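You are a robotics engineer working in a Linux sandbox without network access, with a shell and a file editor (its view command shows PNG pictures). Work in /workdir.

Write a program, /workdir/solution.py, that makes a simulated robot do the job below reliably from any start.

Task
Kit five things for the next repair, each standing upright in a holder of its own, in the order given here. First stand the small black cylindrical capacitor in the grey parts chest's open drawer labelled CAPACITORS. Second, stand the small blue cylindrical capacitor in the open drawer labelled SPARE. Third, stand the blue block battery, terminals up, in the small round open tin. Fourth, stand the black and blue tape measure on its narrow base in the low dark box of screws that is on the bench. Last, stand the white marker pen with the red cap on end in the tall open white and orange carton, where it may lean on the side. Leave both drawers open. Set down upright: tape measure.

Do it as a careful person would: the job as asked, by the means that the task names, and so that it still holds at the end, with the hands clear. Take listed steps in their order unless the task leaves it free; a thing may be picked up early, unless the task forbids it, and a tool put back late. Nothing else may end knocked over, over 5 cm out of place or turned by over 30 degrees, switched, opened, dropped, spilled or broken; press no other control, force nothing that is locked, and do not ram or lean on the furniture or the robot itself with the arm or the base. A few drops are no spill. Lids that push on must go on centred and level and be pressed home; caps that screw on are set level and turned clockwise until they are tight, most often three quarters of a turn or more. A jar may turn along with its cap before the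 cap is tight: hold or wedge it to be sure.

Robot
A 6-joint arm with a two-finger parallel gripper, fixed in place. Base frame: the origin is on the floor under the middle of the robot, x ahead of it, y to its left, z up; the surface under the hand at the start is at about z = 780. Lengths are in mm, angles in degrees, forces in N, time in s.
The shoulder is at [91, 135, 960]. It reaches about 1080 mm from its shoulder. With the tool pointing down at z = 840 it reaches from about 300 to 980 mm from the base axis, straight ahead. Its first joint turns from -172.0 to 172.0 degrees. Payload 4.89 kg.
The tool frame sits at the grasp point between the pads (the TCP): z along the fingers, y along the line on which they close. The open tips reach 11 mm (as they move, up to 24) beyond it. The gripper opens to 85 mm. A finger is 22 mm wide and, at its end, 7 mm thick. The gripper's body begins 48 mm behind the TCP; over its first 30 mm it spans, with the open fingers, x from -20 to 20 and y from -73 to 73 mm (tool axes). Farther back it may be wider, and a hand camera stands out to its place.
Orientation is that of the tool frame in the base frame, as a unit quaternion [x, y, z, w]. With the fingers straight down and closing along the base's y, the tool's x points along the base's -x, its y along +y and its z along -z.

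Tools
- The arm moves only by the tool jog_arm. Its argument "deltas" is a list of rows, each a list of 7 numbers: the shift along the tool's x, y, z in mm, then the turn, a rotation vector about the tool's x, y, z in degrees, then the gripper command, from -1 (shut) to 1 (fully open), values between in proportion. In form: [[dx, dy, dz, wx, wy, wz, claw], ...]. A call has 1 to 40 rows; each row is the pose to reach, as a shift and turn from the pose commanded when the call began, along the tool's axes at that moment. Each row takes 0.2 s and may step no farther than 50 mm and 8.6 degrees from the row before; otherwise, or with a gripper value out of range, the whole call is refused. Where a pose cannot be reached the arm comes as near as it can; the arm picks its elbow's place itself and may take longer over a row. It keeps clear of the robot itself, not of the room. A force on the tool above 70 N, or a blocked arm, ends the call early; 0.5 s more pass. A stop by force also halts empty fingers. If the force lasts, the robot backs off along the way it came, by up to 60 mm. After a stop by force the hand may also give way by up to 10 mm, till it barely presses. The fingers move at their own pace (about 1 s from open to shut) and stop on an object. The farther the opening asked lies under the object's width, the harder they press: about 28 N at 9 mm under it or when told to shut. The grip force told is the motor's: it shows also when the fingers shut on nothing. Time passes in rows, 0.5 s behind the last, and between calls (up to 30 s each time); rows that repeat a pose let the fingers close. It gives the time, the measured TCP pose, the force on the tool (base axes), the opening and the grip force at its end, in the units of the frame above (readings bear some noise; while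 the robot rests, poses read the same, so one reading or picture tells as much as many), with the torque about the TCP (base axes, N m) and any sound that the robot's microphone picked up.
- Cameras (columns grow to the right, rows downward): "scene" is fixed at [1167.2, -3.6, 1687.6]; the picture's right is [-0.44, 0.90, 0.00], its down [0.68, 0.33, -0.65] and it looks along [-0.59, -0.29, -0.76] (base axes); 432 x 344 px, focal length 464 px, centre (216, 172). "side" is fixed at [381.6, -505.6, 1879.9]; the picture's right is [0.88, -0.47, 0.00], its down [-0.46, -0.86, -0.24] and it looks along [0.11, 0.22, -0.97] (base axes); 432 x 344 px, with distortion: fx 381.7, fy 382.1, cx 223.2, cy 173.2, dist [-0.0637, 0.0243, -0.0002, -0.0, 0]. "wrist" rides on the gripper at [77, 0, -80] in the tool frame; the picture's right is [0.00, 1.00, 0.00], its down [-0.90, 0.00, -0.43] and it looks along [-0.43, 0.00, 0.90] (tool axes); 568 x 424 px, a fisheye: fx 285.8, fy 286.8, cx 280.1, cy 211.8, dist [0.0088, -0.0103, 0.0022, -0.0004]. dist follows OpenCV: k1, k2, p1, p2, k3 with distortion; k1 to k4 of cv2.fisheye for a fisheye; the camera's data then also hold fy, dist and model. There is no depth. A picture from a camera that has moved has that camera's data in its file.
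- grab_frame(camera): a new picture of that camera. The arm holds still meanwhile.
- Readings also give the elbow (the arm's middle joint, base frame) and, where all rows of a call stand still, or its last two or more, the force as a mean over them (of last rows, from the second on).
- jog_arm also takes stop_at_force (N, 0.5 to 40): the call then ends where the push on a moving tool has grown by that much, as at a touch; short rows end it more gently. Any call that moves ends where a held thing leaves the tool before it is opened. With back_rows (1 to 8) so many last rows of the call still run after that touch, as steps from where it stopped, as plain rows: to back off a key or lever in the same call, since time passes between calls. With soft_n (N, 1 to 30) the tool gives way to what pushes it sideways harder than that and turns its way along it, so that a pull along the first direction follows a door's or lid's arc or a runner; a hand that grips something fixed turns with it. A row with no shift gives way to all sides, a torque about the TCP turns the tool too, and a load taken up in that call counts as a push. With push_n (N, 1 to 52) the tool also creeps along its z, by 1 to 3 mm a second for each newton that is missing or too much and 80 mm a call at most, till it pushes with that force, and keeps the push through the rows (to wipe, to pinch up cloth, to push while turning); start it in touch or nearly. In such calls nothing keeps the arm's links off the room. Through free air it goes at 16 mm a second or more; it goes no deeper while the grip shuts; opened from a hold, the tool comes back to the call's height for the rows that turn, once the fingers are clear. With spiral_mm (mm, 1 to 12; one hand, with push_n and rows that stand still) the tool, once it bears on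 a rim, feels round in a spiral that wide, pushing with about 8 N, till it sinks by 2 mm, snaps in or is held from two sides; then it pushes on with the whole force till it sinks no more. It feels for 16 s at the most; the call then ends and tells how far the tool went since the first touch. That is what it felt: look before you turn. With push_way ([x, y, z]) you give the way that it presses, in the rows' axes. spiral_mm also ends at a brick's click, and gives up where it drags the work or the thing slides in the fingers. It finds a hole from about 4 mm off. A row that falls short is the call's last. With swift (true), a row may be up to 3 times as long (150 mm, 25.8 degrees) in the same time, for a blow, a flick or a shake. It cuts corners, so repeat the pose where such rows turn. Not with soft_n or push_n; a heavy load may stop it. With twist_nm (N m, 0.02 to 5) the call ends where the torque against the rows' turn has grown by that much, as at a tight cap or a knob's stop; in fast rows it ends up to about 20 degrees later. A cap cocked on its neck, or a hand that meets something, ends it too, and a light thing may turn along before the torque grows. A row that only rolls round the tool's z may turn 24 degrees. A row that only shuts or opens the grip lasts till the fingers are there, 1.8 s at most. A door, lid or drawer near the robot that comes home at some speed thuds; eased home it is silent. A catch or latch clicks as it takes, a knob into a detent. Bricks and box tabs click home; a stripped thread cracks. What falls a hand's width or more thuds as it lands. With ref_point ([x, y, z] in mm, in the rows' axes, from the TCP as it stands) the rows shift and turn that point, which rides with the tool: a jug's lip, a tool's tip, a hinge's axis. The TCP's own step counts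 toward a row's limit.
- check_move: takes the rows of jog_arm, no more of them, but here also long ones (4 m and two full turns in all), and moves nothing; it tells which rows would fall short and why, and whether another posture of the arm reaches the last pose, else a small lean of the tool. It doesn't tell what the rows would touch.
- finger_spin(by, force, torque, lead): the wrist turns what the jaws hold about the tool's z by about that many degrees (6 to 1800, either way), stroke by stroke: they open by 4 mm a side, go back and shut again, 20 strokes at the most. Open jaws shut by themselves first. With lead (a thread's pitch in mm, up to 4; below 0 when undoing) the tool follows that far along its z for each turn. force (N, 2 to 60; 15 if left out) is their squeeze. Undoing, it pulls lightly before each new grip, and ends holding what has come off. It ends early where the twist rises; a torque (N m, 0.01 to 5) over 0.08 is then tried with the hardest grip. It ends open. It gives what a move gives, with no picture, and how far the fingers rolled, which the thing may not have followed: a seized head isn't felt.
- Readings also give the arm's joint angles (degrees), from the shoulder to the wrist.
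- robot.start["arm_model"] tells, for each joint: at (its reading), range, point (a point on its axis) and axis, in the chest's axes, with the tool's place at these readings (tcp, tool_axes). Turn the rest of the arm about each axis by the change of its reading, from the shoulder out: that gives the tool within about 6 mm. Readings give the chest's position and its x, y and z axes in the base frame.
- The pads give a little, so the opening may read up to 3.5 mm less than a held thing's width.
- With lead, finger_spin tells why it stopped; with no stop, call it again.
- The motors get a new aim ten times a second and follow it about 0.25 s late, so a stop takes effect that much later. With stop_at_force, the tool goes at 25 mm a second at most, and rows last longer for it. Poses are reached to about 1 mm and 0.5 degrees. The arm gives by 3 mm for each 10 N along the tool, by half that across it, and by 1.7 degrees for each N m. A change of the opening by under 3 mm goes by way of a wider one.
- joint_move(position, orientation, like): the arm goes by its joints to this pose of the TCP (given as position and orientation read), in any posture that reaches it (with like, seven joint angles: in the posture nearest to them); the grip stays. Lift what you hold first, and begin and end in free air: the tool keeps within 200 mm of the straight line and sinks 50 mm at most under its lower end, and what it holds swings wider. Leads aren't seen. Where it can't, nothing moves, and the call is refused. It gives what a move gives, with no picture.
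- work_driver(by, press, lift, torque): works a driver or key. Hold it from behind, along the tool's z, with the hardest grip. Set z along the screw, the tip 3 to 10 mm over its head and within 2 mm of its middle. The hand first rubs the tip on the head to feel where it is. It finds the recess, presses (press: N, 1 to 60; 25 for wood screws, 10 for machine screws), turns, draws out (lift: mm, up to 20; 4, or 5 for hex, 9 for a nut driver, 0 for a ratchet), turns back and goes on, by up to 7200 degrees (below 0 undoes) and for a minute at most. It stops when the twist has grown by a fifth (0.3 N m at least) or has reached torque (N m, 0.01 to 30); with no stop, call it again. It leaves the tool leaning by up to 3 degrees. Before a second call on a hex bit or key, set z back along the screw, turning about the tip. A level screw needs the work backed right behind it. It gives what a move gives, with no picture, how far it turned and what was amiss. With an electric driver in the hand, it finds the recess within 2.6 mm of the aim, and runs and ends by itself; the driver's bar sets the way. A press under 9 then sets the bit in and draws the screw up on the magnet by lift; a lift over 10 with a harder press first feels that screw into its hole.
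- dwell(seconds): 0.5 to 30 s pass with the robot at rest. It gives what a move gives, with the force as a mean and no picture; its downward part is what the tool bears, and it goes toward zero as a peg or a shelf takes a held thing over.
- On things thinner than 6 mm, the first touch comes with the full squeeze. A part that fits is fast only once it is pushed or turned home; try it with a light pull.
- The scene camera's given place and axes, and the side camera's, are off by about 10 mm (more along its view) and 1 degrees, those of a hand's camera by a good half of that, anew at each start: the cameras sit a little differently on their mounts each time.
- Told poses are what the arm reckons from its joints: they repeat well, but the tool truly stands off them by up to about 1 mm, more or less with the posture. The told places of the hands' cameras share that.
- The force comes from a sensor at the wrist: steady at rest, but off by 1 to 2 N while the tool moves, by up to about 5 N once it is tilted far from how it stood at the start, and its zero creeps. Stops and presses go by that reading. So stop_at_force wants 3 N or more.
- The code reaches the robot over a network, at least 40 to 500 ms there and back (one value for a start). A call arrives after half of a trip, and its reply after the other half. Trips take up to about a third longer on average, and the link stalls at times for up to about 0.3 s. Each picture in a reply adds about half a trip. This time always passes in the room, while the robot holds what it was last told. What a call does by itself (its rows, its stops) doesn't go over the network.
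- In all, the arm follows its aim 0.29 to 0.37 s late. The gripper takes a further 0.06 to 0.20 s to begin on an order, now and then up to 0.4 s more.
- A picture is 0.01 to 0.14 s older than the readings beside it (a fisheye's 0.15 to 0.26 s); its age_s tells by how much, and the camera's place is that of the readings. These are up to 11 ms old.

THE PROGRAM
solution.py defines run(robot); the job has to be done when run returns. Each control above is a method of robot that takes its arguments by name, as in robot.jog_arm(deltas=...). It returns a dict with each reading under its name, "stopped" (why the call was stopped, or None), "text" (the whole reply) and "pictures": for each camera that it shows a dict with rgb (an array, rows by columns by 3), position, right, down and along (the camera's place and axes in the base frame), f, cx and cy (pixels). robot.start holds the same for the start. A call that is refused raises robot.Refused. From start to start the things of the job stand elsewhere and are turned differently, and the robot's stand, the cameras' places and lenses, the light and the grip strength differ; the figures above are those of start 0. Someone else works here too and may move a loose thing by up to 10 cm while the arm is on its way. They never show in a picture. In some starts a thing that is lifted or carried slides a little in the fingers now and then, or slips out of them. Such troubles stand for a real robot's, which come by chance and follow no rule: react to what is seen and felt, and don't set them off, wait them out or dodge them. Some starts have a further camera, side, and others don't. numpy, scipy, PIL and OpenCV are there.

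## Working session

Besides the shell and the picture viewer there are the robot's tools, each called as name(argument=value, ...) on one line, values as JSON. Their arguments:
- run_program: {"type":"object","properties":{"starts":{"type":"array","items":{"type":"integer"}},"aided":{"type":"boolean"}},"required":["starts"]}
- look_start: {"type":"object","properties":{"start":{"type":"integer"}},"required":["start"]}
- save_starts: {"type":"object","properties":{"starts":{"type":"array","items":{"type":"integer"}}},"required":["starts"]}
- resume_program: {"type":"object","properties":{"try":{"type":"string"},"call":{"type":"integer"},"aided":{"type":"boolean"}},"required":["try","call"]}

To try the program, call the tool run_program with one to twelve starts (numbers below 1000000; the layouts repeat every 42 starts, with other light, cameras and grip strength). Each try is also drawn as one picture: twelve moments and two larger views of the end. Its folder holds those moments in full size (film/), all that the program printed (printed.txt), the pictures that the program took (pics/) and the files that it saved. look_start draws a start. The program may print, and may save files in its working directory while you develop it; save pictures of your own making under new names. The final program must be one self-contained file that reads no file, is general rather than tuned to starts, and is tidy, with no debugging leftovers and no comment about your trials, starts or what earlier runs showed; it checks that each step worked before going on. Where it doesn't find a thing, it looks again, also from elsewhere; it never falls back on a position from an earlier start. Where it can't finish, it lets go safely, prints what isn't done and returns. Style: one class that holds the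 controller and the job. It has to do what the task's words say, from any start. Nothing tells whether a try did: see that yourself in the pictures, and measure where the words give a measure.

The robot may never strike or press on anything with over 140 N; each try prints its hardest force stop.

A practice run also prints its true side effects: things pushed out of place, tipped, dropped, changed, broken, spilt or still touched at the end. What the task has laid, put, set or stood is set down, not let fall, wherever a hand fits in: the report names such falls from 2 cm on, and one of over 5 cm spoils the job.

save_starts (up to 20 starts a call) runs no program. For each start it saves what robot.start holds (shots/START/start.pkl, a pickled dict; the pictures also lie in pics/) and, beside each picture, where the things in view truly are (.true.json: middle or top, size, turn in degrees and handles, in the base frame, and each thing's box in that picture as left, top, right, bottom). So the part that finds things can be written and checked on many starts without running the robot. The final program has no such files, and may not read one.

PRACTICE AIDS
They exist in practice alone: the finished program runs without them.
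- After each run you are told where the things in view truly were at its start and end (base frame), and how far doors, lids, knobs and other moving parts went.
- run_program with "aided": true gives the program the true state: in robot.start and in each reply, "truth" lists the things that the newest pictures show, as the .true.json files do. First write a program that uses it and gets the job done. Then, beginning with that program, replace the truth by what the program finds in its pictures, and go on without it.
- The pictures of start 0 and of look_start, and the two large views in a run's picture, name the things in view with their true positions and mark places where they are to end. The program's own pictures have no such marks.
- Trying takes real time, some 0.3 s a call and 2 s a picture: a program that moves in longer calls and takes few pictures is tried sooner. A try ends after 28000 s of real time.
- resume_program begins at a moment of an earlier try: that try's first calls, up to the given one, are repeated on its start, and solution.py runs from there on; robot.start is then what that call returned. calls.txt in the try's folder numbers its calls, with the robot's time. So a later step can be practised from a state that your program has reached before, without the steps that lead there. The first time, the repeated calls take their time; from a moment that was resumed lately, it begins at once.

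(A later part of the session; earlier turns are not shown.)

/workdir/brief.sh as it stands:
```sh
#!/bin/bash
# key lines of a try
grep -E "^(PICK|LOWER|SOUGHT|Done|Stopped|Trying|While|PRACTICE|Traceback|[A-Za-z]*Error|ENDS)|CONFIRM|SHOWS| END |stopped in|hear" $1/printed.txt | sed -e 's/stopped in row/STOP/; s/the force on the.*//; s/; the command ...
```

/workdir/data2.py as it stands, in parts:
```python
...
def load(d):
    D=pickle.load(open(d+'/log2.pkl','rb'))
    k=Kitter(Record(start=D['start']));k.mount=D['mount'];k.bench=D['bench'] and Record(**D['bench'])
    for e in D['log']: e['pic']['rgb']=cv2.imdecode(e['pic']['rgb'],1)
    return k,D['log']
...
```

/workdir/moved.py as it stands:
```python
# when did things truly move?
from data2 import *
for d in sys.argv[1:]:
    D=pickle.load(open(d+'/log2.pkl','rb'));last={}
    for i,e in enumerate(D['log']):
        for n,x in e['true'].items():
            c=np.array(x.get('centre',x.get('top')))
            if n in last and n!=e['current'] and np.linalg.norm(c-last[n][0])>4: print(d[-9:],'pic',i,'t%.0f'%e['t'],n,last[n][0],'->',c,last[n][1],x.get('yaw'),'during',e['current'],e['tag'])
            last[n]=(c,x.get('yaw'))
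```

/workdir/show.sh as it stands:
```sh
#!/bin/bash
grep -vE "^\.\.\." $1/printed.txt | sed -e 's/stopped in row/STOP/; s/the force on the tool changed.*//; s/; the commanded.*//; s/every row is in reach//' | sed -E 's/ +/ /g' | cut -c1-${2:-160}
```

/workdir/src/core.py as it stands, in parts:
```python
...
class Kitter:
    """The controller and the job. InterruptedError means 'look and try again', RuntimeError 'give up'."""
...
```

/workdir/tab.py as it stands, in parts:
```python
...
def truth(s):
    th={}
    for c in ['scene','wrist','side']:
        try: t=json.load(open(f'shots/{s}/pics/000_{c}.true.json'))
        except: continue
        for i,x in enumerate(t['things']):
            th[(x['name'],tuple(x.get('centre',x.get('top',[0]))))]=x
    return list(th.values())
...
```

run_program(starts=[0,4,5,6], aided=true)

```text
start 0: the program ran to its end; ended at 380 s after 168 calls; force stops 0; side effects: none; picture: runs/010_start0/film.png
truly, at the start (base frame, mm): capacitor middle [433.0, -210.0, 798.0], turned -118.0 degrees; capacitors drawer top [764.0, -537.0, 900.0], turned -135.0 degrees; capacitor middle [461.0, -192.0, 798.0], turned 45.0 degrees; spare drawer top [629.0, -672.0, 900.0], turned -135.0 degrees; block battery middle [452.0, -317.0, 804.0], turned -149.0 degrees; small tin middle [356.0, -383.0, 799.0], turned -104.0 degrees; tape measure middle [584.0, -124.0, 813.0], turned -118.0 degrees; box of wood screws middle [593.0, -310.0, 806.0], turned -38.0 degrees; marker pen middle [676.0, 26.0, 789.0], turned 108.0 degrees; light bulb box middle [665.0, -179.0, 839.0], turned 69.0 degrees; wooden stand middle [1882.0, 661.0, 415.0], turned -76.0 degrees
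truly, at the end (base frame, mm): capacitor middle [758.0, -531.0, 919.0], turned -180.0 degrees; capacitors drawer top [764.0, -537.0, 900.0], turned -135.0 degrees; capacitor middle [623.0, -668.0, 919.0], turned 20.0 degrees; spare drawer top [629.0, -672.0, 900.0], turned -135.0 degrees; block battery middle [356.0, -384.0, 806.0], turned -154.0 degrees; small tin middle [356.0, -383.0, 799.0], turned -104.0 degrees; tape measure middle [591.0, -313.0, 816.0], turned -39.0 degrees; box of wood screws middle [593.0, -310.0, 806.0], turned -38.0 degrees; marker pen middle [668.0, -175.0, 850.0], turned -135.0 degrees; light bulb box middle [665.0, -179.0, 839.0], turned 68.0 degrees; wooden stand middle [1882.0, 661.0, 415.0], turned -76.0 degrees; charging plug middle [687.0, -401.0, 784.0], turned 150.0 degrees; iron cord middle [843.0, -292.0, 788.0]; air gun hose middle [898.0, -200.0, 811.0]; mobile phone middle [647.0, -470.0, 784.0], turned 150.0 degrees; alcohol spray bottle trigger middle [954.0, -388.0, 960.0], turned to -0.0 degrees (shut 0.0, open 20.0)
truly, parts that move: air heat knob turns from 0 (shut) to 270 (open) degrees: 0 at the start, 0 to 0 on the way, 0 at the end; air flow knob turns from 0 (shut) to 270 (open) degrees: 135 at the start, 135 to 135 on the way, 135 at the end; iron heat knob turns from 0 (shut) to 270 (open) degrees: 0 at the start, 0 to 0 on the way, 0 at the end; alcohol spray bottle trigger turns from 0 (shut) to 20 (open) degrees: -0 at the start, -0 to -0 on the way, -0 at the end; capacitors drawer slides from 0 (shut) to 105 (open) mm: 105 at the start, 105 to 105 on the way, 105 at the end; spare drawer slides from 0 (shut) to 105 (open) mm: 105 at the start, 105 to 105 on the way, 105 at the end; cells drawer slides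 from 0 (shut) to 105 (open) mm: 0 at the start, 0 to 0 on the way, 0 at the end; resistors drawer slides from 0 (shut) to 105 (open) mm: 0 at the start, 0 to 0 on the way, 0 at the end






































































































































































































































































































































































































































































































































































































































































































































































































































































































































































































































































































































































































































































































































































































































































































































































































































































































































































































































































































































































































































































































































































































































































































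



























































































































































































































































































.

start 4: the program ran to its end; ended at 19 s after 12 calls; force stops 0; side effects: none; picture: runs/010_start4/film.png
truly, at the start (base frame, mm): capacitor middle [286.0, -263.0, 798.0], turned -67.0 degrees; capacitors drawer top [693.0, -537.0, 900.0], turned -135.0 degrees; capacitor middle [286.0, -390.0, 798.0], turned 90.0 degrees; spare drawer top [559.0, -672.0, 900.0], turned -135.0 degrees; block battery middle [465.0, -289.0, 804.0], turned -118.0 degrees; small tin middle [306.0, -450.0, 799.0], turned 153.0 degrees; tape measure middle [394.0, -126.0, 813.0], turned 151.0 degrees; box of wood screws middle [534.0, -333.0, 806.0], turned -152.0 degrees; marker pen middle [747.0, 210.0, 789.0], turned -157.0 degrees; light bulb box middle [651.0, -186.0, 839.0], turned -160.0 degrees; wooden stand middle [1811.0, 661.0, 415.0], turned -76.0 degrees; paint brush middle [476.0, -556.0, 787.0], turned -47.0 degrees
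truly, at the end (base frame, mm): capacitor middle [286.0, -263.0, 798.0], turned -67.0 degrees; capacitors drawer top [693.0, -537.0, 900.0], turned -135.0 degrees; capacitor middle [286.0, -390.0, 798.0], turned 90.0 degrees; spare drawer top [559.0, -672.0, 900.0], turned -135.0 degrees; block battery middle [465.0, -289.0, 804.0], turned -118.0 degrees; small tin middle [306.0, -450.0, 799.0], turned 153.0 degrees; tape measure middle [394.0, -126.0, 813.0], turned 151.0 degrees; box of wood screws middle [534.0, -333.0, 806.0], turned -152.0 degrees; marker pen middle [747.0, 210.0, 789.0], turned -157.0 degrees; light bulb box middle [651.0, -186.0, 839.0], turned -160.0 degrees; spare drawer middle [569.0, -683.0, 913.0], slid to 105.0 (shut 0.0, open 105.0); cells drawer middle [711.0, -689.0, 913.0], slid to 0.0 (shut 0.0, open 105.0); capacitors drawer middle [704.0, -548.0, 913.0], slid to 105.0 (shut 0.0, open 105.0); parts chest middle [714.0, -693.0, 866.0], turned -135.0 degrees; resistors drawer middle [711.0, -689.0, 857.0], slid to 0.0 (shut 0.0, open 105.0); diodes drawer middle [643.0, -757.0, 857.0], slid to 0.0 (shut 0.0, open 105.0)
truly, parts that move: capacitors drawer slides from 0 (shut) to 105 (open) mm: 105 at the start, 105 to 105 on the way, 105 at the end; spare drawer slides from 0 (shut) to 105 (open) mm: 105 at the start, 105 to 105 on the way, 105 at the end; cells drawer slides from 0 (shut) to 105 (open) mm: 0 at the start, 0 to 0 on the way, 0 at the end; resistors drawer slides from 0 (shut) to 105 (open) mm: 0 at the start, 0 to 0 on the way, 0 at the end; alcohol spray bottle trigger turns from 0 (shut) to 20 (open) degrees: -0 at the start, -0 to -0 on the way, -0 at the end; diodes drawer slides from 0 (shut) to 105 (open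) mm: 0 at the start, 0 to 0 on the way, 0 at the end










































































































































































































































































































































































































































































































































































































































































































































































































































































































































































































































































































































































































































































































































































































































































































































































































































































































































































































































































































































































































































































































































































































































































































































































































































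























































































































































.

start 5: the program ran to its end; ended at 569 s after 262 calls; force stops 0; side effects: none; picture: runs/010_start5/film.png
truly, at the start (base frame, mm): capacitor middle [473.0, -163.0, 798.0], turned -71.0 degrees; capacitors drawer top [764.0, -608.0, 900.0], turned -135.0 degrees; capacitor middle [337.0, -366.0, 798.0], turned 79.0 degrees; spare drawer top [629.0, -743.0, 900.0], turned -135.0 degrees; block battery middle [390.0, -372.0, 804.0], turned -8.0 degrees; small tin middle [530.0, -322.0, 799.0], turned -91.0 degrees; tape measure middle [552.0, -188.0, 813.0], turned -19.0 degrees; box of wood screws middle [647.0, -282.0, 806.0], turned 49.0 degrees; marker pen middle [665.0, -71.0, 789.0], turned 158.0 degrees; light bulb box middle [779.0, -165.0, 839.0], turned -129.0 degrees; wooden stand middle [1882.0, 591.0, 415.0], turned -76.0 degrees
truly, at the end (base frame, mm): capacitor middle [759.0, -602.0, 919.0], turned -59.0 degrees; capacitors drawer top [764.0, -608.0, 900.0], turned -135.0 degrees; capacitor middle [624.0, -737.0, 919.0], turned 98.0 degrees; spare drawer top [629.0, -743.0, 900.0], turned -135.0 degrees; block battery middle [532.0, -321.0, 806.0], turned -5.0 degrees; small tin middle [531.0, -322.0, 799.0], turned -91.0 degrees; tape measure middle [651.0, -284.0, 816.0], turned 50.0 degrees; box of wood screws middle [647.0, -282.0, 806.0], turned 49.0 degrees; marker pen middle [633.0, -141.0, 789.0], turned 158.0 degrees; light bulb box middle [779.0, -165.0, 839.0], turned -129.0 degrees; wooden stand middle [1882.0, 591.0, 415.0], turned -76.0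 degrees; air gun hose middle [898.0, -271.0, 811.0]; iron cord middle [843.0, -362.0, 788.0]; tin lid middle [919.0, 0.0, 785.0], turned -135.0 degrees; charging plug middle [687.0, -472.0, 784.0], turned 150.0 degrees; mobile phone middle [647.0, -541.0, 784.0], turned 150.0 degrees
truly, parts that move: air heat knob turns from 0 (shut) to 270 (open) degrees: 0 at the start, 0 to 0 on the way, 0 at the end; air flow knob turns from 0 (shut) to 270 (open) degrees: 135 at the start, 135 to 135 on the way, 135 at the end; iron heat knob turns from 0 (shut) to 270 (open) degrees: 0 at the start, 0 to 0 on the way, 0 at the end; air switch turns from -12 (shut) to 12 (open) degrees: -12 at the start, -12 to -12 on the way, -12 at the end; alcohol spray bottle trigger turns from 0 (shut) to 20 (open) degrees: -0 at the start, -0 to -0 on the way, -0 at the end; capacitors drawer slides from 0 (shut) to 105 (open) mm: 105 at the start, 104.9 to 105 on the way, 104.9 at the end; spare drawer slides from 0 (shut) to 105 (open) mm: 105 at the start, 104.9 to 105 on the way, 104.9 at the end; cells drawer slides from 0 (shut) to 105 (open) mm: 0 at the start, 0 to 0 on the way, 0 at the end












































































































































































































































































































































































































































































































































































































































































































































































































































































































































































































































































































































































































































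





















































































































































































































































































































































































































































































































































































































































































































































































































































































































































































































































































































































































































































































































































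.

start 6: the program ran to its end; ended at 291 s after 132 calls; force stops 0; side effects: none; picture: runs/010_start6/film.png
truly, at the start (base frame, mm): capacitor middle [561.0, -48.0, 798.0], turned 67.0 degrees; capacitors drawer top [764.0, -537.0, 900.0], turned -135.0 degrees; capacitor middle [395.0, -453.0, 798.0], turned 137.0 degrees; spare drawer top [629.0, -672.0, 900.0], turned -135.0 degrees; block battery middle [649.0, -80.0, 804.0], turned 136.0 degrees; small tin middle [518.0, -273.0, 799.0], turned 173.0 degrees; tape measure middle [448.0, -128.0, 813.0], turned 27.0 degrees; box of wood screws middle [598.0, -173.0, 806.0], turned -110.0 degrees; marker pen middle [747.0, 68.0, 789.0], turned 22.0 degrees; light bulb box middle [810.0, -77.0, 839.0], turned 160.0 degrees; wooden stand middle [1882.0, 661.0, 415.0], turned -76.0 degrees
truly, at the end (base frame, mm): capacitor middle [759.0, -532.0, 919.0], turned 68.0 degrees; capacitors drawer top [764.0, -537.0, 900.0], turned -135.0 degrees; capacitor middle [624.0, -666.0, 919.0], turned 138.0 degrees; spare drawer top [629.0, -672.0, 900.0], turned -135.0 degrees; block battery middle [518.0, -272.0, 806.0], turned 135.0 degrees; small tin middle [517.0, -272.0, 799.0], turned 173.0 degrees; tape measure middle [599.0, -173.0, 816.0], turned 71.0 degrees; box of wood screws middle [598.0, -173.0, 806.0], turned -110.0 degrees; marker pen middle [814.0, -55.0, 850.0], turned -120.0 degrees; light bulb box middle [820.0, -48.0, 839.0], turned 160.0 degrees; wooden stand middle [1882.0, 661.0, 415.0], turned -76.0 degrees; air gun hose middle [898.0, -200.0, 811.0]; iron cord middle [843.0, -292.0, 788.0]; iron heat knob middle [1021.0, -254.0, 848.0], turned to 0.0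 degrees (shut 0.0, open 270.0); air flow knob middle [1042.0, -208.0, 848.0], turned to 135.0 degrees (shut 0.0, open 270.0); tin lid middle [919.0, 71.0, 785.0], turned -135.0 degrees
truly, parts that move: air heat knob turns from 0 (shut) to 270 (open) degrees: 0 at the start, 0 to 0 on the way, 0 at the end; air flow knob turns from 0 (shut) to 270 (open) degrees: 135 at the start, 135 to 135 on the way, 135 at the end; iron heat knob turns from 0 (shut) to 270 (open) degrees: 0 at the start, 0 to 0 on the way, 0 at the end; alcohol spray bottle trigger turns from 0 (shut) to 20 (open) degrees: -0 at the start, -0 to -0 on the way, -0 at the end; right bench drawer slides from 0 (shut) to 300 (open) mm: 0 at the start, 0 to 0 on the way, 0 at the end; capacitors drawer slides from 0 (shut) to 105 (open) mm: 105 at the start, 104.9 to 105 on the way, 104.9 at the end; spare drawer slides from 0 (shut) to 105 (open) mm: 105 at the start, 105 to 105 on the way, 105 at the end; cells drawer slides from 0 (shut) to 105 (open) mm: 0 at the start, 0 to 0 on the way, 0 at the end

























































































































































































































































































































































































































































































































































































































































































































































































































































































































































































































































































































































































































































































































































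








































































































































































































































































































































































































































































































































































































































































































































































































































































































































































































































































































































































































































.
```

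```bash
cd /workdir; for s in 0 4 5 6; do echo "== $s"; ./brief.sh runs/010_start$s 140 | grep -vE "CONFIRM.*True (0.[89]|1.0)"; done; python3 moved.py runs/010_start*
```

```text
== 0
PICK black capacitor up [ 431. -210.5 810.4 16. 5. 0. ] 36.0 gap 14.5
 CONFIRM black capacitor True 0.77 by [ 0.4 -0.6 0. ] ERR [ 0.4 -0.5] 0.0 tilt 0
LOWER black capacitor [ 756.4 -530.7 931.5 -45.9 5. 0. ]
 t79.3 lower creep [ 756.8 -530.6 932.1 -45.8 4.9 -0.1] off [0.2 0.3 8.6] F [-0.1, 0.1, 1.4] w 15.5 STOP 15: 
Done: black capacitor in CAPACITORS.
PICK blue capacitor up [ 460.8 -192.3 809.5 -44. 0. 0. ] 36.0 gap 35.7
LOWER blue capacitor [ 621.8 -667.4 930.9 -45.9 0. 0. ]
 t124.0 lower creep [ 621.9 -668. 931.1 -45.8 0.1 -0.2] off [ 0.4 -0.6 8.2] F [0.1, -0.4, 0.6] w 16.0 STOP 16: 
Done: blue capacitor in SPARE.
PICK battery up [ 451.2 -317.4 834.4 34.1 0. 0. ] 37.5 gap 57.5
LOWER battery [ 355.6 -383.9 837.3 26. 0. 0. ]
 t165.5 lower creep [ 355.8 -383.9 836.2 26. -0.1 0.2] off [0.1 0. 6.9] F [0.0, 0.3, 1.1] w 17.5 STOP 16: 
SOUGHT tin filled [ 356.3 -383.2 780. -44. ] 0.98 ERR [ 0.3 -0.2] 0.0 tilt 0 [356.0, -383.0, 799.0]
 SHOWS blue 0.507
Done: battery in tin.
PICK tape measure up [ 584. -124.1 844.6 -115.1 0. 0. ] 52.0 gap 5.2
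 CONFIRM tape measure True 0.78 by [ 0.2 0.2 -2.9] ERR [0.3 0.1] -0.0 tilt 1
 CONFIRM tape measure True 0.75 by [ 0. 0.4 -0.5] ERR [0.3 0.5] -0.6 tilt 1
 CONFIRM screw box True 0.72 by [-2.6 -1.4 -0.3] ERR [-2.9 -2.7] -0.3 tilt 0
LOWER tape measure [ 590.1 -312.7 847.1 -38.3 0. 0. ]
 t220.2 lower creep [ 590. -312.6 849.1 -38.4 -0. 0.3] off [-0.1 -0.1 10. ] F [0.6, 0.4, -1.7] w 32.0 STOP 14: 
SOUGHT screw box filled [ 592.1 -309.8 780. -38. ] 0.92 ERR [-0.9 0.2] -0.0 tilt 0 [593.0, -310.0, 806.0]
 SHOWS blue 0.178
Done: tape measure in screw box.
PICK marker side [655.1 88.4 807. 107.7 -45. 0. ] 38.0 gap 196.3
 CONFIRM marker True 0.73 by [ 0.5 -1.4 0. ] ERR [-0.3 -2.7] 0.0 tilt 0
 t268.0 carry move [788.7 11.8 946.3 107.7 -44.7 0.2] off [ 128.1 207.3 -107.9] F [0.3, -1.6, 1.6] w 0.0 STOP 17: the held thing left the to
Trying again: the marker slipped out of the fingers.
SOUGHT marker side [747.4 -15.4 780. 107.7] 0.91 ERR [-1.6 -0.4] -0.3 tilt 0 [749.0, -15.0, 789.0]
PICK marker side [766.8 -76.4 808. -72.3 -38. 0. ] 38.0 gap 16.9
 t305.2 carry move [767.2 -76.3 976.5 -72.3 -37.8 0. ] off [ 92.4 85.4 -75.2] F [-1.8, 0.6, -1.6] w 0.0 STOP 11: the held thing left the too
Trying again: the marker slipped out of the fingers.
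SOUGHT marker side [750.9 -13.2 780. 107.8] 0.85 ERR [-1.1 -1.2] -0.2 tilt 18 [752.0, -12.0, 789.0]
PICK marker side [770.5 -74.2 808. -72.2 -38. 0. ] 38.0 gap 18.2
 CONFIRM carton True 0.71 by [ 1. 3.2 -0.8] ERR [3.5 3.5] -2.1 tilt 0
LOWER marker [ 675.8 -158.1 913.9 -113.1 52. 0. ]
 t361.2 lower creep [ 675.7 -157.8 914.5 -113.1 52.2 0.1] off [-0.1 0.2 8.6] F [0.1, -1.2, 1.5] w 16.8 STOP 15: 
SOUGHT carton filled [ 666.8 -179.2 780. -21.7] 0.73 ERR [ 1.8 -0.2] 0.3 tilt 0 [665.0, -179.0, 839.0]
 SHOWS red 0.148
Done: marker in carton.
== 4
Stopped: the arm did not get there. Not done: black capacitor in CAPACITORS; blue capacitor in SPARE; battery in tin; tape measure in screw 
== 5
PICK black capacitor up [ 468.2 -158. 811.6 -45. 15. 0. ] 36.0 gap 25.5
LOWER black capacitor [ 754.4 -597.5 932.9 -45. 15. 0. ]
 t77.6 lower creep [ 754.5 -597.5 933.4 -45.1 14.8 0.1] off [0.3 0.3 8.5] F [0.8, 0.2, 1.4] w 15.6 STOP 16: 
Done: black capacitor in CAPACITORS.
PICK blue capacitor up [ 331.2 -361.7 811.6 -45. 15. 0. ] 36.0 gap 18.2
LOWER blue capacitor [ 619.5 -733.1 932.5 -45. 15. 0. ]
 t120.2 lower creep [ 620.4 -733.2 932.9 -45.1 14.9 0. ] off [ 0.3 -0.3 8.4] F [0.5, -0.1, 0.5] w 16.0 STOP 16: 
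Done: blue capacitor in SPARE.
PICK battery up [ 390.1 -371.3 834.4 -6.7 0. 0. ] 37.5 gap 74.4
LOWER battery [ 531. -321.4 836.9 -5. 0. 0. ]
 t160.1 lower creep [ 531.9 -321.8 835.8 -5.2 -0. 0. ] off [ 0.7 -0.5 6.9] F [0.3, -0.2, -0.1] w 17.6 STOP 16: 
SOUGHT tin filled [ 530.9 -320.6 780. -45. ] 0.97 ERR [-0.1 1.4] 0.0 tilt 0 [531.0, -322.0, 799.0]
 SHOWS blue 0.477
Done: battery in tin.
PICK tape measure up [ 551.9 -187.1 844.6 -14.1 0. 0. ] 52.0 gap 53.6
 CONFIRM tape measure True 0.77 by [ 0.4 0. -0.5] ERR [0.7 1.3] -0.4 tilt 1
 CONFIRM screw box True 0.70 by [ 4. -1. 0.9] ERR [ 3.1 -1. ] 0.7 tilt 0
LOWER tape measure [ 649.9 -283.2 847.3 49.7 0. 0. ]
 t214.4 lower creep [ 650.3 -283. 849.3 49.8 -0.1 -0. ] off [ 0.4 0.1 10. ] F [0.4, -0.6, -1.3] w 32.0 STOP 14: 
SOUGHT screw box filled [ 647.5 -281.9 780. 49.6] 0.75 ERR [0.5 0.1] 0.6 tilt 0 [647.0, -282.0, 806.0]
 SHOWS blue 0.059
Done: tape measure in screw box.
PICK marker side [664.5 -71.5 807.4 -21.6 0. 0. ] 38.0 gap 56.5
 CONFIRM marker False 0.00 by [0. 0. 0.] ERR [31.7 68.9] 0.4 tilt 144
Trying again: the marker is not where it was.
SOUGHT marker side [ 633. -138.7 780. 158.5] 0.92 ERR [0. 2.3] 0.5 tilt 144 [633.0, -141.0, 789.0]
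PICK marker side [ 633. -138.7 807.4 -21.5 0. 0. ] 38.0 gap 31.3
 CONFIRM marker False 0.76 by [0. 0. 0.] ERR [0.8 1.5] 0.5 tilt 144
Trying again: the marker is not where it was.
SOUGHT marker side [ 633.2 -138.8 780. 158.4] 0.92 ERR [0.2 2.2] 0.4 tilt 144 [633.0, -141.0, 789.0]
PICK marker side [ 633.2 -138.8 807.4 -21.6 0. 0. ] 38.0 gap 31.2
 CONFIRM marker False 0.80 by [0. 0. 0.] ERR [0.2 2.2] 0.4 tilt 144
Trying again: the marker is not where it was.
SOUGHT marker side [ 633.2 -138.8 780. 158.4] 0.93 ERR [0.2 2.2] 0.4 tilt 144 [633.0, -141.0, 789.0]
PICK marker side [ 633.2 -138.8 807.4 -21.6 0. 0. ] 38.0 gap 31.2
 CONFIRM marker False 0.80 by [0. 0. 0.] ERR [0.2 2.2] 0.4 tilt 144
Trying again: the marker is not where it was.
SOUGHT marker side [ 633.1 -139. 780. 158.5] 0.92 ERR [0.1 2. ] 0.5 tilt 144 [633.0, -141.0, 789.0]
PICK marker side [ 633.1 -139. 807.4 -21.5 0. 0. ] 38.0 gap 31.1
 CONFIRM marker False 0.80 by [0. 0. 0.] ERR [0.1 2. ] 0.5 tilt 144
Trying again: the marker is not where it was.
SOUGHT marker side [ 633.4 -139.1 780. 158.5] 0.92 ERR [0.4 1.9] 0.5 tilt 144 [633.0, -141.0, 789.0]
PICK marker side [ 633.4 -139.1 807.4 -21.5 0. 0. ] 38.0 gap 30.7
 CONFIRM marker False 0.81 by [0. 0. 0.] ERR [0.4 1.9] 0.5 tilt 144
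Trying again: the marker is not where it was.
SOUGHT marker side [ 633.2 -139.1 780. 158.4] 0.92 ERR [0.2 1.9] 0.4 tilt 144 [633.0, -141.0, 789.0]
PICK marker side [ 633.2 -139.1 807.4 -21.6 0. 0. ] 38.0 gap 31.0
 CONFIRM marker False 0.80 by [0. 0. 0.] ERR [0.2 1.9] 0.4 tilt 144
Trying again: the marker is not where it was.
SOUGHT marker side [ 633.4 -139. 780. 158.4] 0.93 ERR [0.4 2. ] 0.4 tilt 144 [633.0, -141.0, 789.0]
PICK marker side [ 633.4 -139. 807.4 -21.6 0. 0. ] 38.0 gap 31.0
 CONFIRM marker False 0.81 by [0. 0. 0.] ERR [0.4 2. ] 0.4 tilt 144
Trying again: the marker is not where it was.
SOUGHT marker side [ 633.2 -139.1 780. 158.5] 0.93 ERR [0.2 1.9] 0.5 tilt 144 [633.0, -141.0, 789.0]
PICK marker side [ 633.2 -139.1 807.4 -21.5 0. 0. ] 38.0 gap 30.9
 CONFIRM marker False 0.76 by [0. 0. 0.] ERR [0.6 1.7] 0.5 tilt 144
Trying again: the marker is not where it was.
SOUGHT marker side [ 633.3 -139. 780. 158.1] 0.93 ERR [0.3 2. ] 0.1 tilt 144 [633.0, -141.0, 789.0]
PICK marker side [ 633.3 -139. 807.4 -21.9 0. 0. ] 38.0 gap 31.3
 CONFIRM marker False 0.80 by [0. 0. 0.] ERR [0.3 2. ] 0.1 tilt 144
Trying again: the marker is not where it was.
SOUGHT marker side [ 633.2 -139. 780. 158.3] 0.93 ERR [0.2 2. ] 0.3 tilt 144 [633.0, -141.0, 789.0]
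PICK marker side [ 633.2 -139. 807.4 -21.7 0. 0. ] 38.0 gap 31.1
 CONFIRM marker False 0.80 by [0. 0. 0.] ERR [0.2 2. ] 0.3 tilt 144
Trying again: the marker is not where it was.
SOUGHT marker side [ 633.2 -139. 780. 158.3] 0.92 ERR [0.2 2. ] 0.3 tilt 144 [633.0, -141.0, 789.0]
PICK marker side [ 633.2 -139. 807.4 -21.7 0. 0. ] 38.0 gap 31.1
 CONFIRM marker False 0.75 by [0. 0. 0.] ERR [0.2 1.6] 0.3 tilt 144
Trying again: the marker is not where it was.
SOUGHT marker side [ 633.1 -139.4 780. 158.4] 0.92 ERR [0.1 1.6] 0.4 tilt 144 [633.0, -141.0, 789.0]
PICK marker side [ 633.1 -139.4 807.4 -21.6 0. 0. ] 38.0 gap 31.0
 CONFIRM marker False 0.79 by [0. 0. 0.] ERR [0.1 1.6] 0.4 tilt 144
Trying again: the marker is not where it was.
SOUGHT marker side [ 633.2 -138.7 780. 158.4] 0.92 ERR [0.2 2.3] 0.4 tilt 144 [633.0, -141.0, 789.0]
PICK marker side [ 633.2 -138.7 807.4 -21.6 0. 0. ] 38.0 gap 31.3
 CONFIRM marker False 0.80 by [0. 0. 0.] ERR [0.2 2.3] 0.4 tilt 144
Trying again: the marker is not where it was.
SOUGHT marker side [ 633.4 -139.4 780. 158.4] 0.92 ERR [0.4 1.6] 0.4 tilt 144 [633.0, -141.0, 789.0]
PICK marker side [ 633.4 -139.4 807.4 -21.6 0. 0. ] 38.0 gap 30.7
 CONFIRM marker False 0.81 by [0. 0. 0.] ERR [0.4 1.6] 0.4 tilt 144
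Trying again: the marker is not where it was.
SOUGHT marker side [ 633.1 -139.2 780. 158.4] 0.92 ERR [0.1 1.8] 0.4 tilt 144 [633.0, -141.0, 789.0]
PICK marker side [ 633.1 -139.2 807.4 -21.6 0. 0. ] 38.0 gap 31.1
 CONFIRM marker False 0.79 by [0. 0. 0.] ERR [0.1 1.8] 0.4 tilt 144
Trying again: the marker is not where it was.
Stopped: the marker would not go in. Not done: marker in carton.
== 6
PICK black capacitor up [559.4 -46.3 810.4 -45.5 5. 0. ] 36.0 gap 34.6
LOWER black capacitor [ 756.2 -529.6 931.2 -45.1 5. 0. ]
 t78.7 lower creep [ 757.2 -529.9 931.9 -45. 5.1 0.3] off [ 0.4 -0.1 8.7] F [0.2, 0.0, 0.6] w 16.0 STOP 16: 
Done: black capacitor in CAPACITORS.
PICK blue capacitor up [ 395.2 -453.1 809.5 -45.5 0. 0. ] 36.0 gap 126.3
LOWER blue capacitor [ 623.8 -666.4 930.7 -45.1 0. 0. ]
 t120.0 lower creep [ 623.8 -666.7 931.2 -45.3 -0. -0.1] off [-0.3 0. 8.5] F [0.2, 0.2, 1.1] w 16.0 STOP 16: 
Done: blue capacitor in SPARE.
PICK battery up [648.7 -80.5 834.4 -45.5 0. 0. ] 37.5 gap 9.1
LOWER battery [ 517.2 -272.2 836.8 -45.5 0. 0. ]
 t162.1 lower creep [ 517.4 -272.2 835.6 -45.5 -0. -0.1] off [ 0.3 -0. 6.8] F [-0.1, 0.7, 0.0] w 17.6 STOP 16: 
SOUGHT tin filled [ 518.3 -272.1 780. -45.5] 0.97 ERR [ 1.3 -0.1] 0.0 tilt 0 [517.0, -272.0, 799.0]
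 SHOWS blue 0.653
Done: battery in tin.
PICK tape measure up [ 447.4 -128.6 844.6 27.8 0. 0. ] 52.0 gap 64.3
LOWER tape measure [ 598.5 -172.7 847.5 70.6 0. 0. ]
 t216.7 lower creep [ 598.9 -172.6 848. 70.4 -0.1 -0.2] off [0.2 0. 8.5] F [0.6, 1.0, -2.1] w 31.9 STOP 15: 
SOUGHT screw box filled [ 598. -171.9 780. 70.7] 0.91 ERR [0. 1.1] 0.7 tilt 0 [598.0, -173.0, 806.0]
 SHOWS blue 0.059
Done: tape measure in screw box.
PICK marker side [ 684.6 44. 807. -157.8 -45. 0. ] 38.0 gap 68.1
LOWER marker [ 814. -59.1 915.9 -112.6 45. 0. ]
 t272.9 lower creep [ 813.8 -59.6 914.8 -112.3 45.1 0.3] off [ 0. -0.2 6.9] F [1.9, -0.2, 0.1] w 16.8 STOP 16: 
SOUGHT carton filled [818.1 -45.5 780. -19.2] 0.75 ERR [-1.9 2.5] 0.8 tilt 0 [820.0, -48.0, 839.0]
 SHOWS red 0.169
Done: marker in carton.
10_start6 pic 32 t281 carton [810. -77. 839.] -> [820. -48. 839.] 160.0 160.0 during marker look_round
```

```bash
cd /workdir; ./show.sh runs/010_start4 200 | grep -v "^$" | tail -12; echo; ./show.sh runs/010_start5 170 | grep -A12 "PICK marker" | sed -n 14,30p; echo; ./show.sh runs/010_start6 150| grep -v "^$" | grep -A60 "PICK marker" | grep -E "carton|WATCH|carry|lower|PIC"; cat runs/010_start*/printed.txt | grep WATCH | tr ' ' '\n' | grep -c '!' ;  grep -h WATCH runs/010_start*/printed.txt | grep -oE "[a-z_]+ [0-9.]+" | awk '{n[$1]++; s[$1]+=$2; if($2<0.5)b[$1]++; if($2<0.6)c[$1]++} END{for(k in n) print k,n[k],s[k]/n[k],b[k],c[k]}'
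```

```text
 PIC 2 survey/survey/sweep
 t9.6 travel move [ 547.6 -440.6 1039.7 -76. 0. -0. ] off [ 0. 0.1 -0.3] F [0.3, 0.0, -0.3] w 85.1 
 PIC 3 survey/survey/sweep
 t12.2 travel move [ 542.6 -500.8 1060. -46.1 9.9 18. ] off [-0.1 0.1 -0. ] F [0.1, 0.4, -0.3] w 85.1 
 PIC 4 survey/survey/sweep
 t15.5 travel move [ 496.2 -518.2 1059.8 -86. -10.1 -15. ] off [ 0. -0.1 -0.2] F [-0.1, -0.4, 0.4] w 85.1 
 PIC 5 survey/survey/sweep
 t17.6 travel move [ 621.6 -667.5 1053. -61.4 2.5 -5.9] off [-80.5 96.6 3. ] F [0.2, -0.1, 0.4] w 85.1 
Stopped: the arm did not get there. Not done: black capacitor in CAPACITORS; blue capacitor in SPARE; battery in tin; tape measure in screw box; marker in carton.
 t18.9 travel move [ 621.5 -667.5 1053. -61.4 2.5 -5.9] off [-0.1 0. 0. ] F [0.2, 0.2, 0.2] w 85.1 
cpu 0.677540506
.

--
PICK marker side [ 633. -138.7 807.4 -21.5 0. 0. ] 38.0 gap 31.3
 t263.9 travel move [ 632.6 -139.1 949.2 -21.6 0. -0.1] off [-0.4 -0.3 0.2] F [0.2, -0.2, 0.1] w 38.4 
 PIC 34 pick
 WATCH tin 0.98 marker 0.79
 SEE marker 1 side [ 634. -139. 158.] 0.81 | side [ 553. -108. -21.] 0.77 | side [ 550. -134. 5.] 0.50
 CONFIRM marker True 0.82 by [ 0.8 -0.8 0. ] ERR [0.8 1.5] 0.5 tilt 144
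 t265.7 pick move [ 633.9 -139.4 949.3 -21.6 -0.1 0.1] off [0.1 0. 0.1] F [0.0, -0.2, 0.1] w 38.4 
 t270.2 pick creep [ 634. -139.5 857.2 -21.6 -0.2 0.1] off [ 0.1 -0. -0.3] F [-0.2, 0.5, 1.1] w 38.4 
 t271.5 pick move [ 634. -139.5 857.1 -21.7 -0.2 0.1] off [ 0.1 -0. -0.1] F [0.0, 0.1, 0.8] w 38.4 
 PIC 35 pick
 WATCH marker 0.76
 SEE marker 1 side [ 552. -106. -22.] 1.00 | side [ 634. -139. 158.] 0.76 | side [599. -50. 73.] 0.00
 CONFIRM marker False 0.76 by [0. 0. 0.] ERR [0.8 1.5] 0.5 tilt 144
--
PICK marker side [ 633.2 -138.8 807.4 -21.6 0. 0. ] 38.0 gap 31.2
 t292.0 travel move [ 633.1 -138.8 949.1 -21.6 0. 0.1] off [-0.2 0. 0.3] F [0.6, 0.4, 0.1] w 38.4 

PICK marker side [ 684.6 44. 807. -157.8 -45. 0. ] 38.0 gap 68.1
 PIC 29 pick
 WATCH marker 0.94 carton 0.91
 PIC 30 pick
 WATCH marker 0.94
 t261.8 carry move [ 814. -58.3 1053.5 -111.1 44.8 -0.2] off [-0.9 -0.1 0.2] F [2.1, 0.2, -0.3] w 16.8 
 PIC 31 put_in
 WATCH carton 0.95
 SEE carton 1 up [807. -76. -22.] 0.83 | up [812. -78. -24.] 0.83 | up [829. -51. -38.] 0.56
 CONFIRM carton True 0.83 by [-1.4 -0.6 -1.8] ERR [-3. 1.3] -2.6 tilt 0
 t263.3 lower move [ 813.8 -59.2 1053.6 -112.5 45. 0.2] off [-0.1 -0.1 0. ] F [2.0, 0.2, -0.8] w 16.8 
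 t269.0 lower creep [ 813.8 -59.4 929.8 -112.4 45. 0.2] off [-0.1 -0.2 -0. ] F [2.2, -0.3, -0.6] w 16.8 
 t272.9 lower creep [ 813.8 -59.6 914.8 -112.3 45.1 0.3] off [ 0. -0.2 6.9] F [1.9, -0.2, 0.1] w 16.8 STOP 16: 
 t274.4 lower set_grip [ 813.8 -59.5 914.8 -112.3 45.1 0.3] off [0. 0.1 0. ] F [1.9, 0.7, 0.0] w 24.1 
 t276.2 lower creep [ 813.6 -59.6 944.8 -112.3 45.1 0.2] off [-0.1 -0.1 -0.1] F [2.3, 0.2, -1.5] w 24.1 
 t278.3 lower move [ 813.4 -59.5 989.8 -112.3 45.1 0.2] off [-0.2 0.1 -0. ] F [1.5, 0.2, -1.4] w 24.1 
 PIC 32 look_round
 WATCH carton 0.13!
 PIC 33 look_round
 WATCH carton 0.24!
 PIC 34 look_round
 WATCH carton 0.19!
 SEE carton 3 filled [818. -45. -19.] 0.75 | filled [980. -48. -39.] 0.49 | filled [973. -54. 34.] 0.46
SOUGHT carton filled [818.1 -45.5 780. -19.2] 0.75 ERR [-1.9 2.5] 0.8 tilt 0 [820.0, -48.0, 839.0]
Done: marker in carton.
14
battery 12 0.946667  
tin 61 0.980164  
tape_me 19 0.846316  1
marker 93 0.808387 8 8
blue_ca 12 0.944167  
carton 46 0.712826 5 7
screw_b 34 0.812059  
black_c 10 0.829 1 1
```

```bash
cd /workdir; ls runs/010_start6/film; python3 data2.py runs/010_start6 2 1 31-32; cp v/a.png v/b.png;  python3 data2.py runs/010_start4 3 0.7 0-5; grep -E "travel|survey" runs/010_start4/printed.txt | head -5; python3 -c "
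from data2 import *
k,L=load('runs/010_start4');print(k.bench)"
```

```text
00_0s.png
01_18s.png
02_43s.png
03_68s.png
04_85s.png
05_102s.png
06_120s.png
07_146s.png
08_173s.png
09_210s.png
10_252s.png
11_291s.png
    t2.4 survey move [ 190.4 -495.  1110.4   -0.1  -24.9    0.1] off [ 0.  -0.1  0.1] F [0.7, 0.1, -0.1] w 85.1  
  PIC 1 run/survey/survey
    t6.3 travel move [ 640.2 -503.7 1059.6  -20.9  -10.1    0.1] off [-0.   0.4 -0.4] F [0.2, -0.5, 0.0] w 85.1  
  PIC 2 survey/survey/sweep
    t9.6 travel move [ 547.6 -440.6 1039.7  -76.     0.    -0. ] off [ 0.   0.1 -0.3] F [0.3, 0.0, -0.3] w 85.1  
namespace(place=array([ 655.9 , -495.89,  780.  ,  -46.  ]), length=np.float64(526.1476689504841))
```

View /workdir/v/b.png

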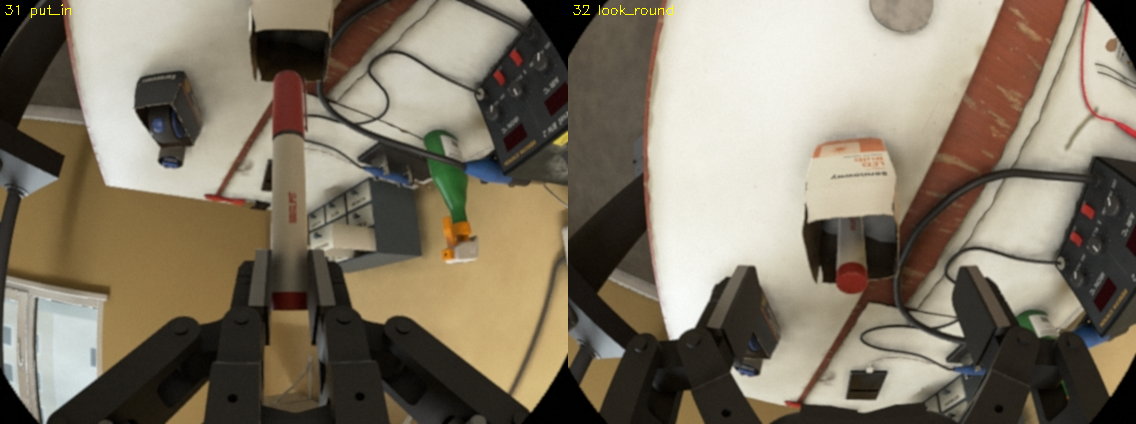

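View /workdir/v/a.png

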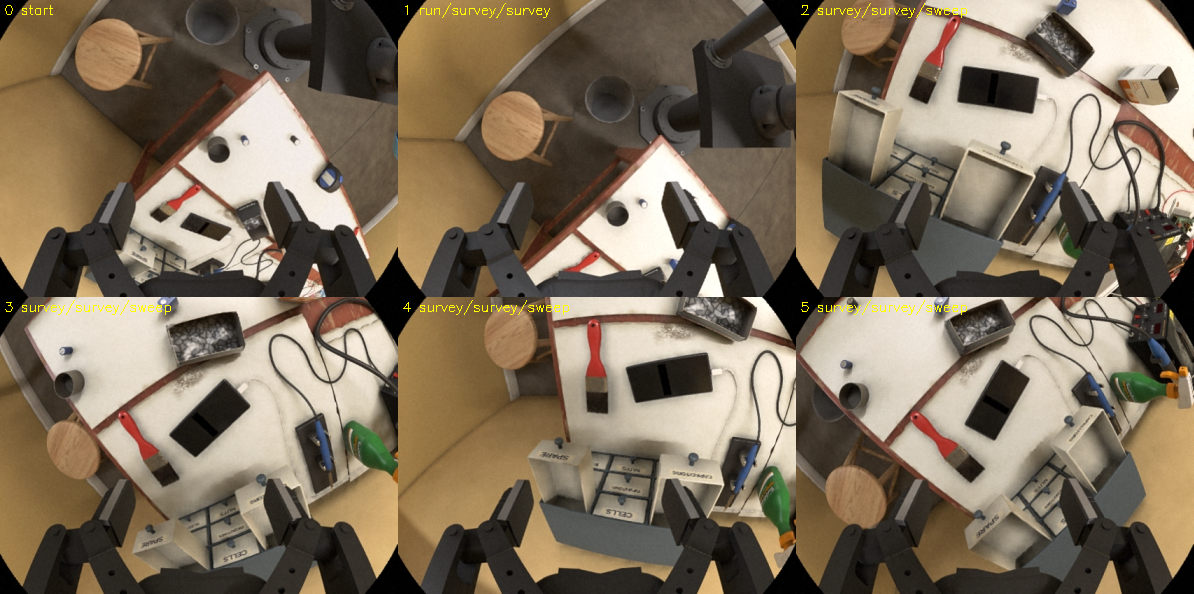

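```bash
cd /workdir; cat tab.py | head -20; python3 - <<'EOF'
import pickle,numpy as np,json,sys
sys.path.insert(0,'/workdir/src')
from core import *
from tab import truth
np.set_printoptions(suppress=True,precision=0,linewidth=200)
for s in range(40):
    S=pickle.load(open(f'shots/{s}/start.pkl','rb'))
    k=Kitter(Record(start=S))
    T=truth(s)
    d=[x for x in (T.values() if isinstance(T,dict) else T) if x['name']=='spare drawer' and 'top' in x]
    print(s,k.pose,np.array(S['joint angles']),np.array(S['chest position']),d[0]['top'] if d else '', list(S['pictures']))
EOF
```

```text
import json,pickle,glob,sys,numpy as np
def truth(s):
    th={}
    for c in ['scene','wrist','side']:
        try: t=json.load(open(f'shots/{s}/pics/000_{c}.true.json'))
        except: continue
        for i,x in enumerate(t['things']):
            th[(x['name'],tuple(x.get('centre',x.get('top',[0]))))]=x
    return list(th.values())
if __name__=='__main__':
  other=set()
  for s in range(42):
    try: d=pickle.load(open(f'shots/{s}/start.pkl','rb'))
    except: continue
    T=truth(s)
    w=d['pictures']['wrist']
    from scipy.spatial.transform import Rotation as R
    Rt=R.from_quat(d['orientation']).as_matrix()
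    print('==',s,d['position'],d['orientation'],len(d['pictures']),np.round(Rt.T@(w['position']-d['position']),1),np.round(Rt.T@w['along'],3),w['f'],w['rgb'].shape, d['chest position'])
    line=''
0 [ 592.   16. 1179.   -0.   -0.    0.] [-13.   3.   0.  81.  85.  90. -13.] [ -0.  -0. 960.] [629.0, -672.0, 900.0] ['scene', 'wrist', 'side']
1 [ 374. -416. 1165.    0.   -0.    0.] [-68.   2.   0.  85.  87.  90. -68.] [ -0.  -0. 960.] [523.0, -707.0, 900.0] ['scene', 'wrist', 'side']
2 [ 504. -245. 1175.    0.   -0.   -0.] [-44.  -0.   0.  85.  85.  90. -44.] [  0.   0. 960.] [629.0, -672.0, 900.0] ['scene', 'wrist', 'side']
3 [ 450. -408. 1118.    0.   -0.    0.] [-60.   8.   0.  86.  93.  90. -60.] [ -0.  -0. 960.] [559.0, -672.0, 900.0] ['scene', 'wrist', 'side']
4 [ 190. -495. 1110.   -0.   -0.    0.] [-90.   0.   0.  94.  95.  90. -90.] [  0.   0. 960.] [559.0, -672.0, 900.0] ['scene', 'wrist', 'side']
5 [ 551.  104. 1204.    0.   -0.    0.] [-4. -1.  0. 82. 81. 90. -4.] [ -0.  -0. 960.] [629.0, -743.0, 900.0] ['scene', 'wrist', 'side']
6 [ 495. -264. 1197.    0.   -0.    0.] [-46.   0.   0.  82.  82.  90. -47.] [  0.  -0. 960.] [629.0, -672.0, 900.0] ['scene', 'wrist', 'side']
7 [ 550. -109. 1205.    0.   -0.    0.] [-28.  -0.   0.  81.  81.  90. -28.] [  0.  -0. 960.] [559.0, -672.0, 900.0] ['scene', 'wrist', 'side']
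8 [ 385. -358. 1135.    0.   -0.    0.] [-64.  -4.   0.  95.  91.  90. -64.] [ -0.  -0. 960.] [594.0, -707.0, 900.0] ['scene', 'wrist', 'side']
9 [ 560.  -31. 1140.   -0.   -0.    0.] [-19.  -1.   0.  92.  90.  90. -19.] [ -0.   0. 960.] [594.0, -707.0, 900.0] ['scene', 'wrist', 'side']
10 [ 291. -399. 1137.    0.    0.    0.] [-77.  -7.   0.  97.  90.  90. -77.] [  0.  -0. 960.] [629.0, -672.0, 900.0] ['scene', 'wrist', 'side']
11 [ 198. -449. 1122.   -0.   -0.    0.] [-89.  -6.   0.  98.  93.  90. -89.] [ -0.   0. 960.] [559.0, -672.0, 900.0] ['scene', 'wrist', 'side']
12 [ 515. -261. 1114.    0.   -0.    0.] [-45.   2.   0.  92.  94.  90. -45.] [  0.   0. 960.] [594.0, -707.0, 900.0] ['scene', 'wrist', 'side']
13 [ 393. -350. 1199.    0.    0.   -0.] [-62.  -3.   0.  85.  82.  90. -63.] [  0.  -0. 960.] [629.0, -743.0, 900.0] ['scene', 'wrist', 'side']
14 [ 561.   13. 1161.    0.    0.    0.] [-14.  -1.   0.  89.  88.  90. -14.] [  0.  -0. 960.] [594.0, -707.0, 900.0] ['scene', 'wrist', 'side']
15 [ 520.   78. 1200.    0.   -0.    0.] [-7. -6.  0. 87. 81. 90. -7.] [  0.  -0. 960.] [665.0, -707.0, 900.0] ['scene', 'wrist', 'side']
16 [ 575.  -75. 1184.    0.   -0.    0.] [-23.   2.   0.  82.  84.  90. -23.] [  0.  -0. 960.] [594.0, -637.0, 900.0] ['scene', 'wrist', 'side']
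17 [ 312. -394. 1111.    0.   -0.    0.] [-74.  -6.   0. 100.  94.  90. -74.] [ -0.  -0. 960.] [629.0, -672.0, 900.0] ['scene', 'wrist', 'side']
18 [ 408. -389. 1155.    0.   -0.    0.] [-63.   2.   0.  86.  88.  90. -63.] [ -0.   0. 960.] [594.0, -707.0, 900.0] ['scene', 'wrist', 'side']
19 [ 434.  114. 1208.    0.   -0.    0.] [ -3. -16.   0.  94.  78.  90.  -3.] [ -0.  -0. 960.] [559.0, -672.0, 900.0] ['scene', 'wrist', 'side']
20 [ 507.  120. 1189.    0.   -0.   -0.] [-2. -6.  0. 89. 83. 90. -2.] [ -0.   0. 960.] [559.0, -743.0, 900.0] ['scene', 'wrist', 'side']
21 [ 491.   56. 1163.    0.   -0.    0.] [-11. -11.   0.  97.  86.  90. -11.] [  0.   0. 960.] [594.0, -707.0, 900.0] ['scene', 'wrist', 'side']
22 [ 502.  -62. 1211.    0.   -0.    0.] [-26.  -8.   0.  87.  79.  90. -26.] [  0.   0. 960.] [594.0, -707.0, 900.0] ['scene', 'wrist', 'side']
23 [ 486. -121. 1212.    0.   -0.    0.] [-34.  -8.   0.  88.  79.  90. -34.] [ -0.   0. 960.] [559.0, -743.0, 900.0] ['scene', 'wrist', 'side']
24 [ 476.  -92. 1215.    0.    0.    0.] [-31. -11.   0.  89.  78.  90. -31.] [ -0.  -0. 960.] [594.0, -707.0, 900.0] ['scene', 'wrist', 'side']
25 [ 275. -349. 1206.    0.    0.    0.] [-78. -13.   0.  92.  79.  90. -78.] [ -0.   0. 960.] [559.0, -672.0, 900.0] ['scene', 'wrist', 'side']
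26 [ 181. -486. 1164.   -0.   -0.    0.] [-92.  -1.   0.  88.  87.  90. -92.] [  0.  -0. 960.] [594.0, -778.0, 900.0] ['scene', 'wrist', 'side']
27 [ 416.  126. 1201.    0.   -0.    0.] [ -1. -18.   0.  96.  78.  90.  -1.] [  0.   0. 960.] [594.0, -707.0, 900.0] ['scene', 'wrist', 'side']
28 [ 516. -218. 1201.    0.   -0.    0.] [-41.   0.   0.  81.  82.  90. -41.] [ -0.  -0. 960.] [594.0, -707.0, 900.0] ['scene', 'wrist', 'side']
29 [ 479.  -64. 1207.    0.   -0.    0.] [-27. -11.   0.  91.  79.  90. -27.] [  0.   0. 960.] [559.0, -743.0, 900.0] ['scene', 'wrist', 'side']
30 [ 409. -260. 1114.    0.   -0.    0.] [-55. -10.   0. 104.  93.  90. -55.] [  0.  -0. 960.] [523.0, -707.0, 900.0] ['scene', 'wrist', 'side']
31 [ 505.  103. 1157.   -0.    0.   -0.] [-4. -8.  0. 95. 88. 90. -4.] [ -0.  -0. 960.] [559.0, -672.0, 900.0] ['scene', 'wrist', 'side']
32 [ 509. -136. 1191.    0.    0.    0.] [-34.  -5.   0.  88.  83.  90. -33.] [  0.  -0. 960.] [665.0, -707.0, 900.0] ['scene', 'wrist', 'side']
33 [ 529. -185. 1179.    0.   -0.    0.] [-37.  -1.   0.  85.  85.  90. -37.] [ -0.   0. 960.] [629.0, -743.0, 900.0] ['scene', 'wrist', 'side']
34 [ 371. -235. 1149.    0.   -0.    0.] [-57. -17.   0. 104.  86.  90. -57.] [ -0.  -0. 960.] [559.0, -672.0, 900.0] ['scene', 'wrist', 'side']
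35 [ 558.  -49. 1215.    0.   -0.    0.] [-21.  -0.   0.  80.  80.  90. -21.] [  0.  -0. 960.] [594.0, -707.0, 900.0] ['scene', 'wrist', 'side']
36 [ 492.  202. 1186.    0.   -0.    0.] [ 9. -4.  0. 88. 84. 90.  9.] [  0.  -0. 960.] [629.0, -672.0, 900.0] ['scene', 'wrist', 'side']
37 [ 577. -152. 1173.    0.   -0.    0.] [-31.   4.   0.  81.  85.  90. -31.] [  0.  -0. 960.] [594.0, -707.0, 900.0] ['scene', 'wrist', 'side']
38 [ 409. -230. 1153.    0.   -0.    0.] [-52. -13.   0. 100.  87.  90. -52.] [ -0.  -0. 960.] [594.0, -707.0, 900.0] ['scene', 'wrist', 'side']
39 [ 349. -278. 1194.   -0.   -0.    0.] [-63. -15.   0.  95.  80.  90. -64.] [ -0.  -0. 960.] [629.0, -743.0, 900.0] ['scene', 'wrist', 'side']
```

```bash
cd /workdir; tail -18 runs/010_start6/calls.txt | cut -c1-150; cat > solution.py <<'EOF'
import numpy as np
from scipy.spatial.transform import Rotation
def run(robot):
    R = Rotation.from_quat(robot.start['orientation']).as_matrix()
    def show(tag):
        r = robot.grab_frame(camera='side')
        print(tag, r.get('time_s'), [(x['name'], x.get('centre'), x.get('tilt')) for x in r['truth'] if 'bulb' in x['name'] or 'marker' in x['name']])
    def go(dz, step, grip):
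        n = int(abs(dz) / step)
        r = robot.jog_arm(deltas=[[*map(float, R.T @ [0, 0, dz * (i + 1) / n]), 0, 0, 0, grip] for i in range(n)], stop_at_force=5)
        print('  z', r['position'], r['ft_force'], r['stopped'])
    show('start')
    for dz in (-40, -40, -44): go(dz, 5, -1); show('down')
    go(-15, 1.2, -1); show('bottom')
    robot.jog_arm(deltas=[[0] * 6 + [24 / 42.5 - 1]] * 3); show('open')
    go(30, 5, 24 / 42.5 - 1); show('up30')
    go(45, 5, 24 / 42.5 - 1); show('up75')
EOF
```

```text
115 249.7 s jog_arm
116 251.6 s jog_arm
117 253.5 s jog_arm
118 261.8 s jog_arm
119 261.9 s grab_frame
120 263.3 s jog_arm
121 269.0 s jog_arm
122 272.9 s jog_arm
123 274.4 s jog_arm
124 276.2 s jog_arm
125 278.3 s jog_arm
126 281.1 s jog_arm
127 281.1 s grab_frame
128 285.3 s jog_arm
129 285.3 s grab_frame
130 289.5 s jog_arm
131 289.5 s grab_frame
132 291.0 s jog_arm
```

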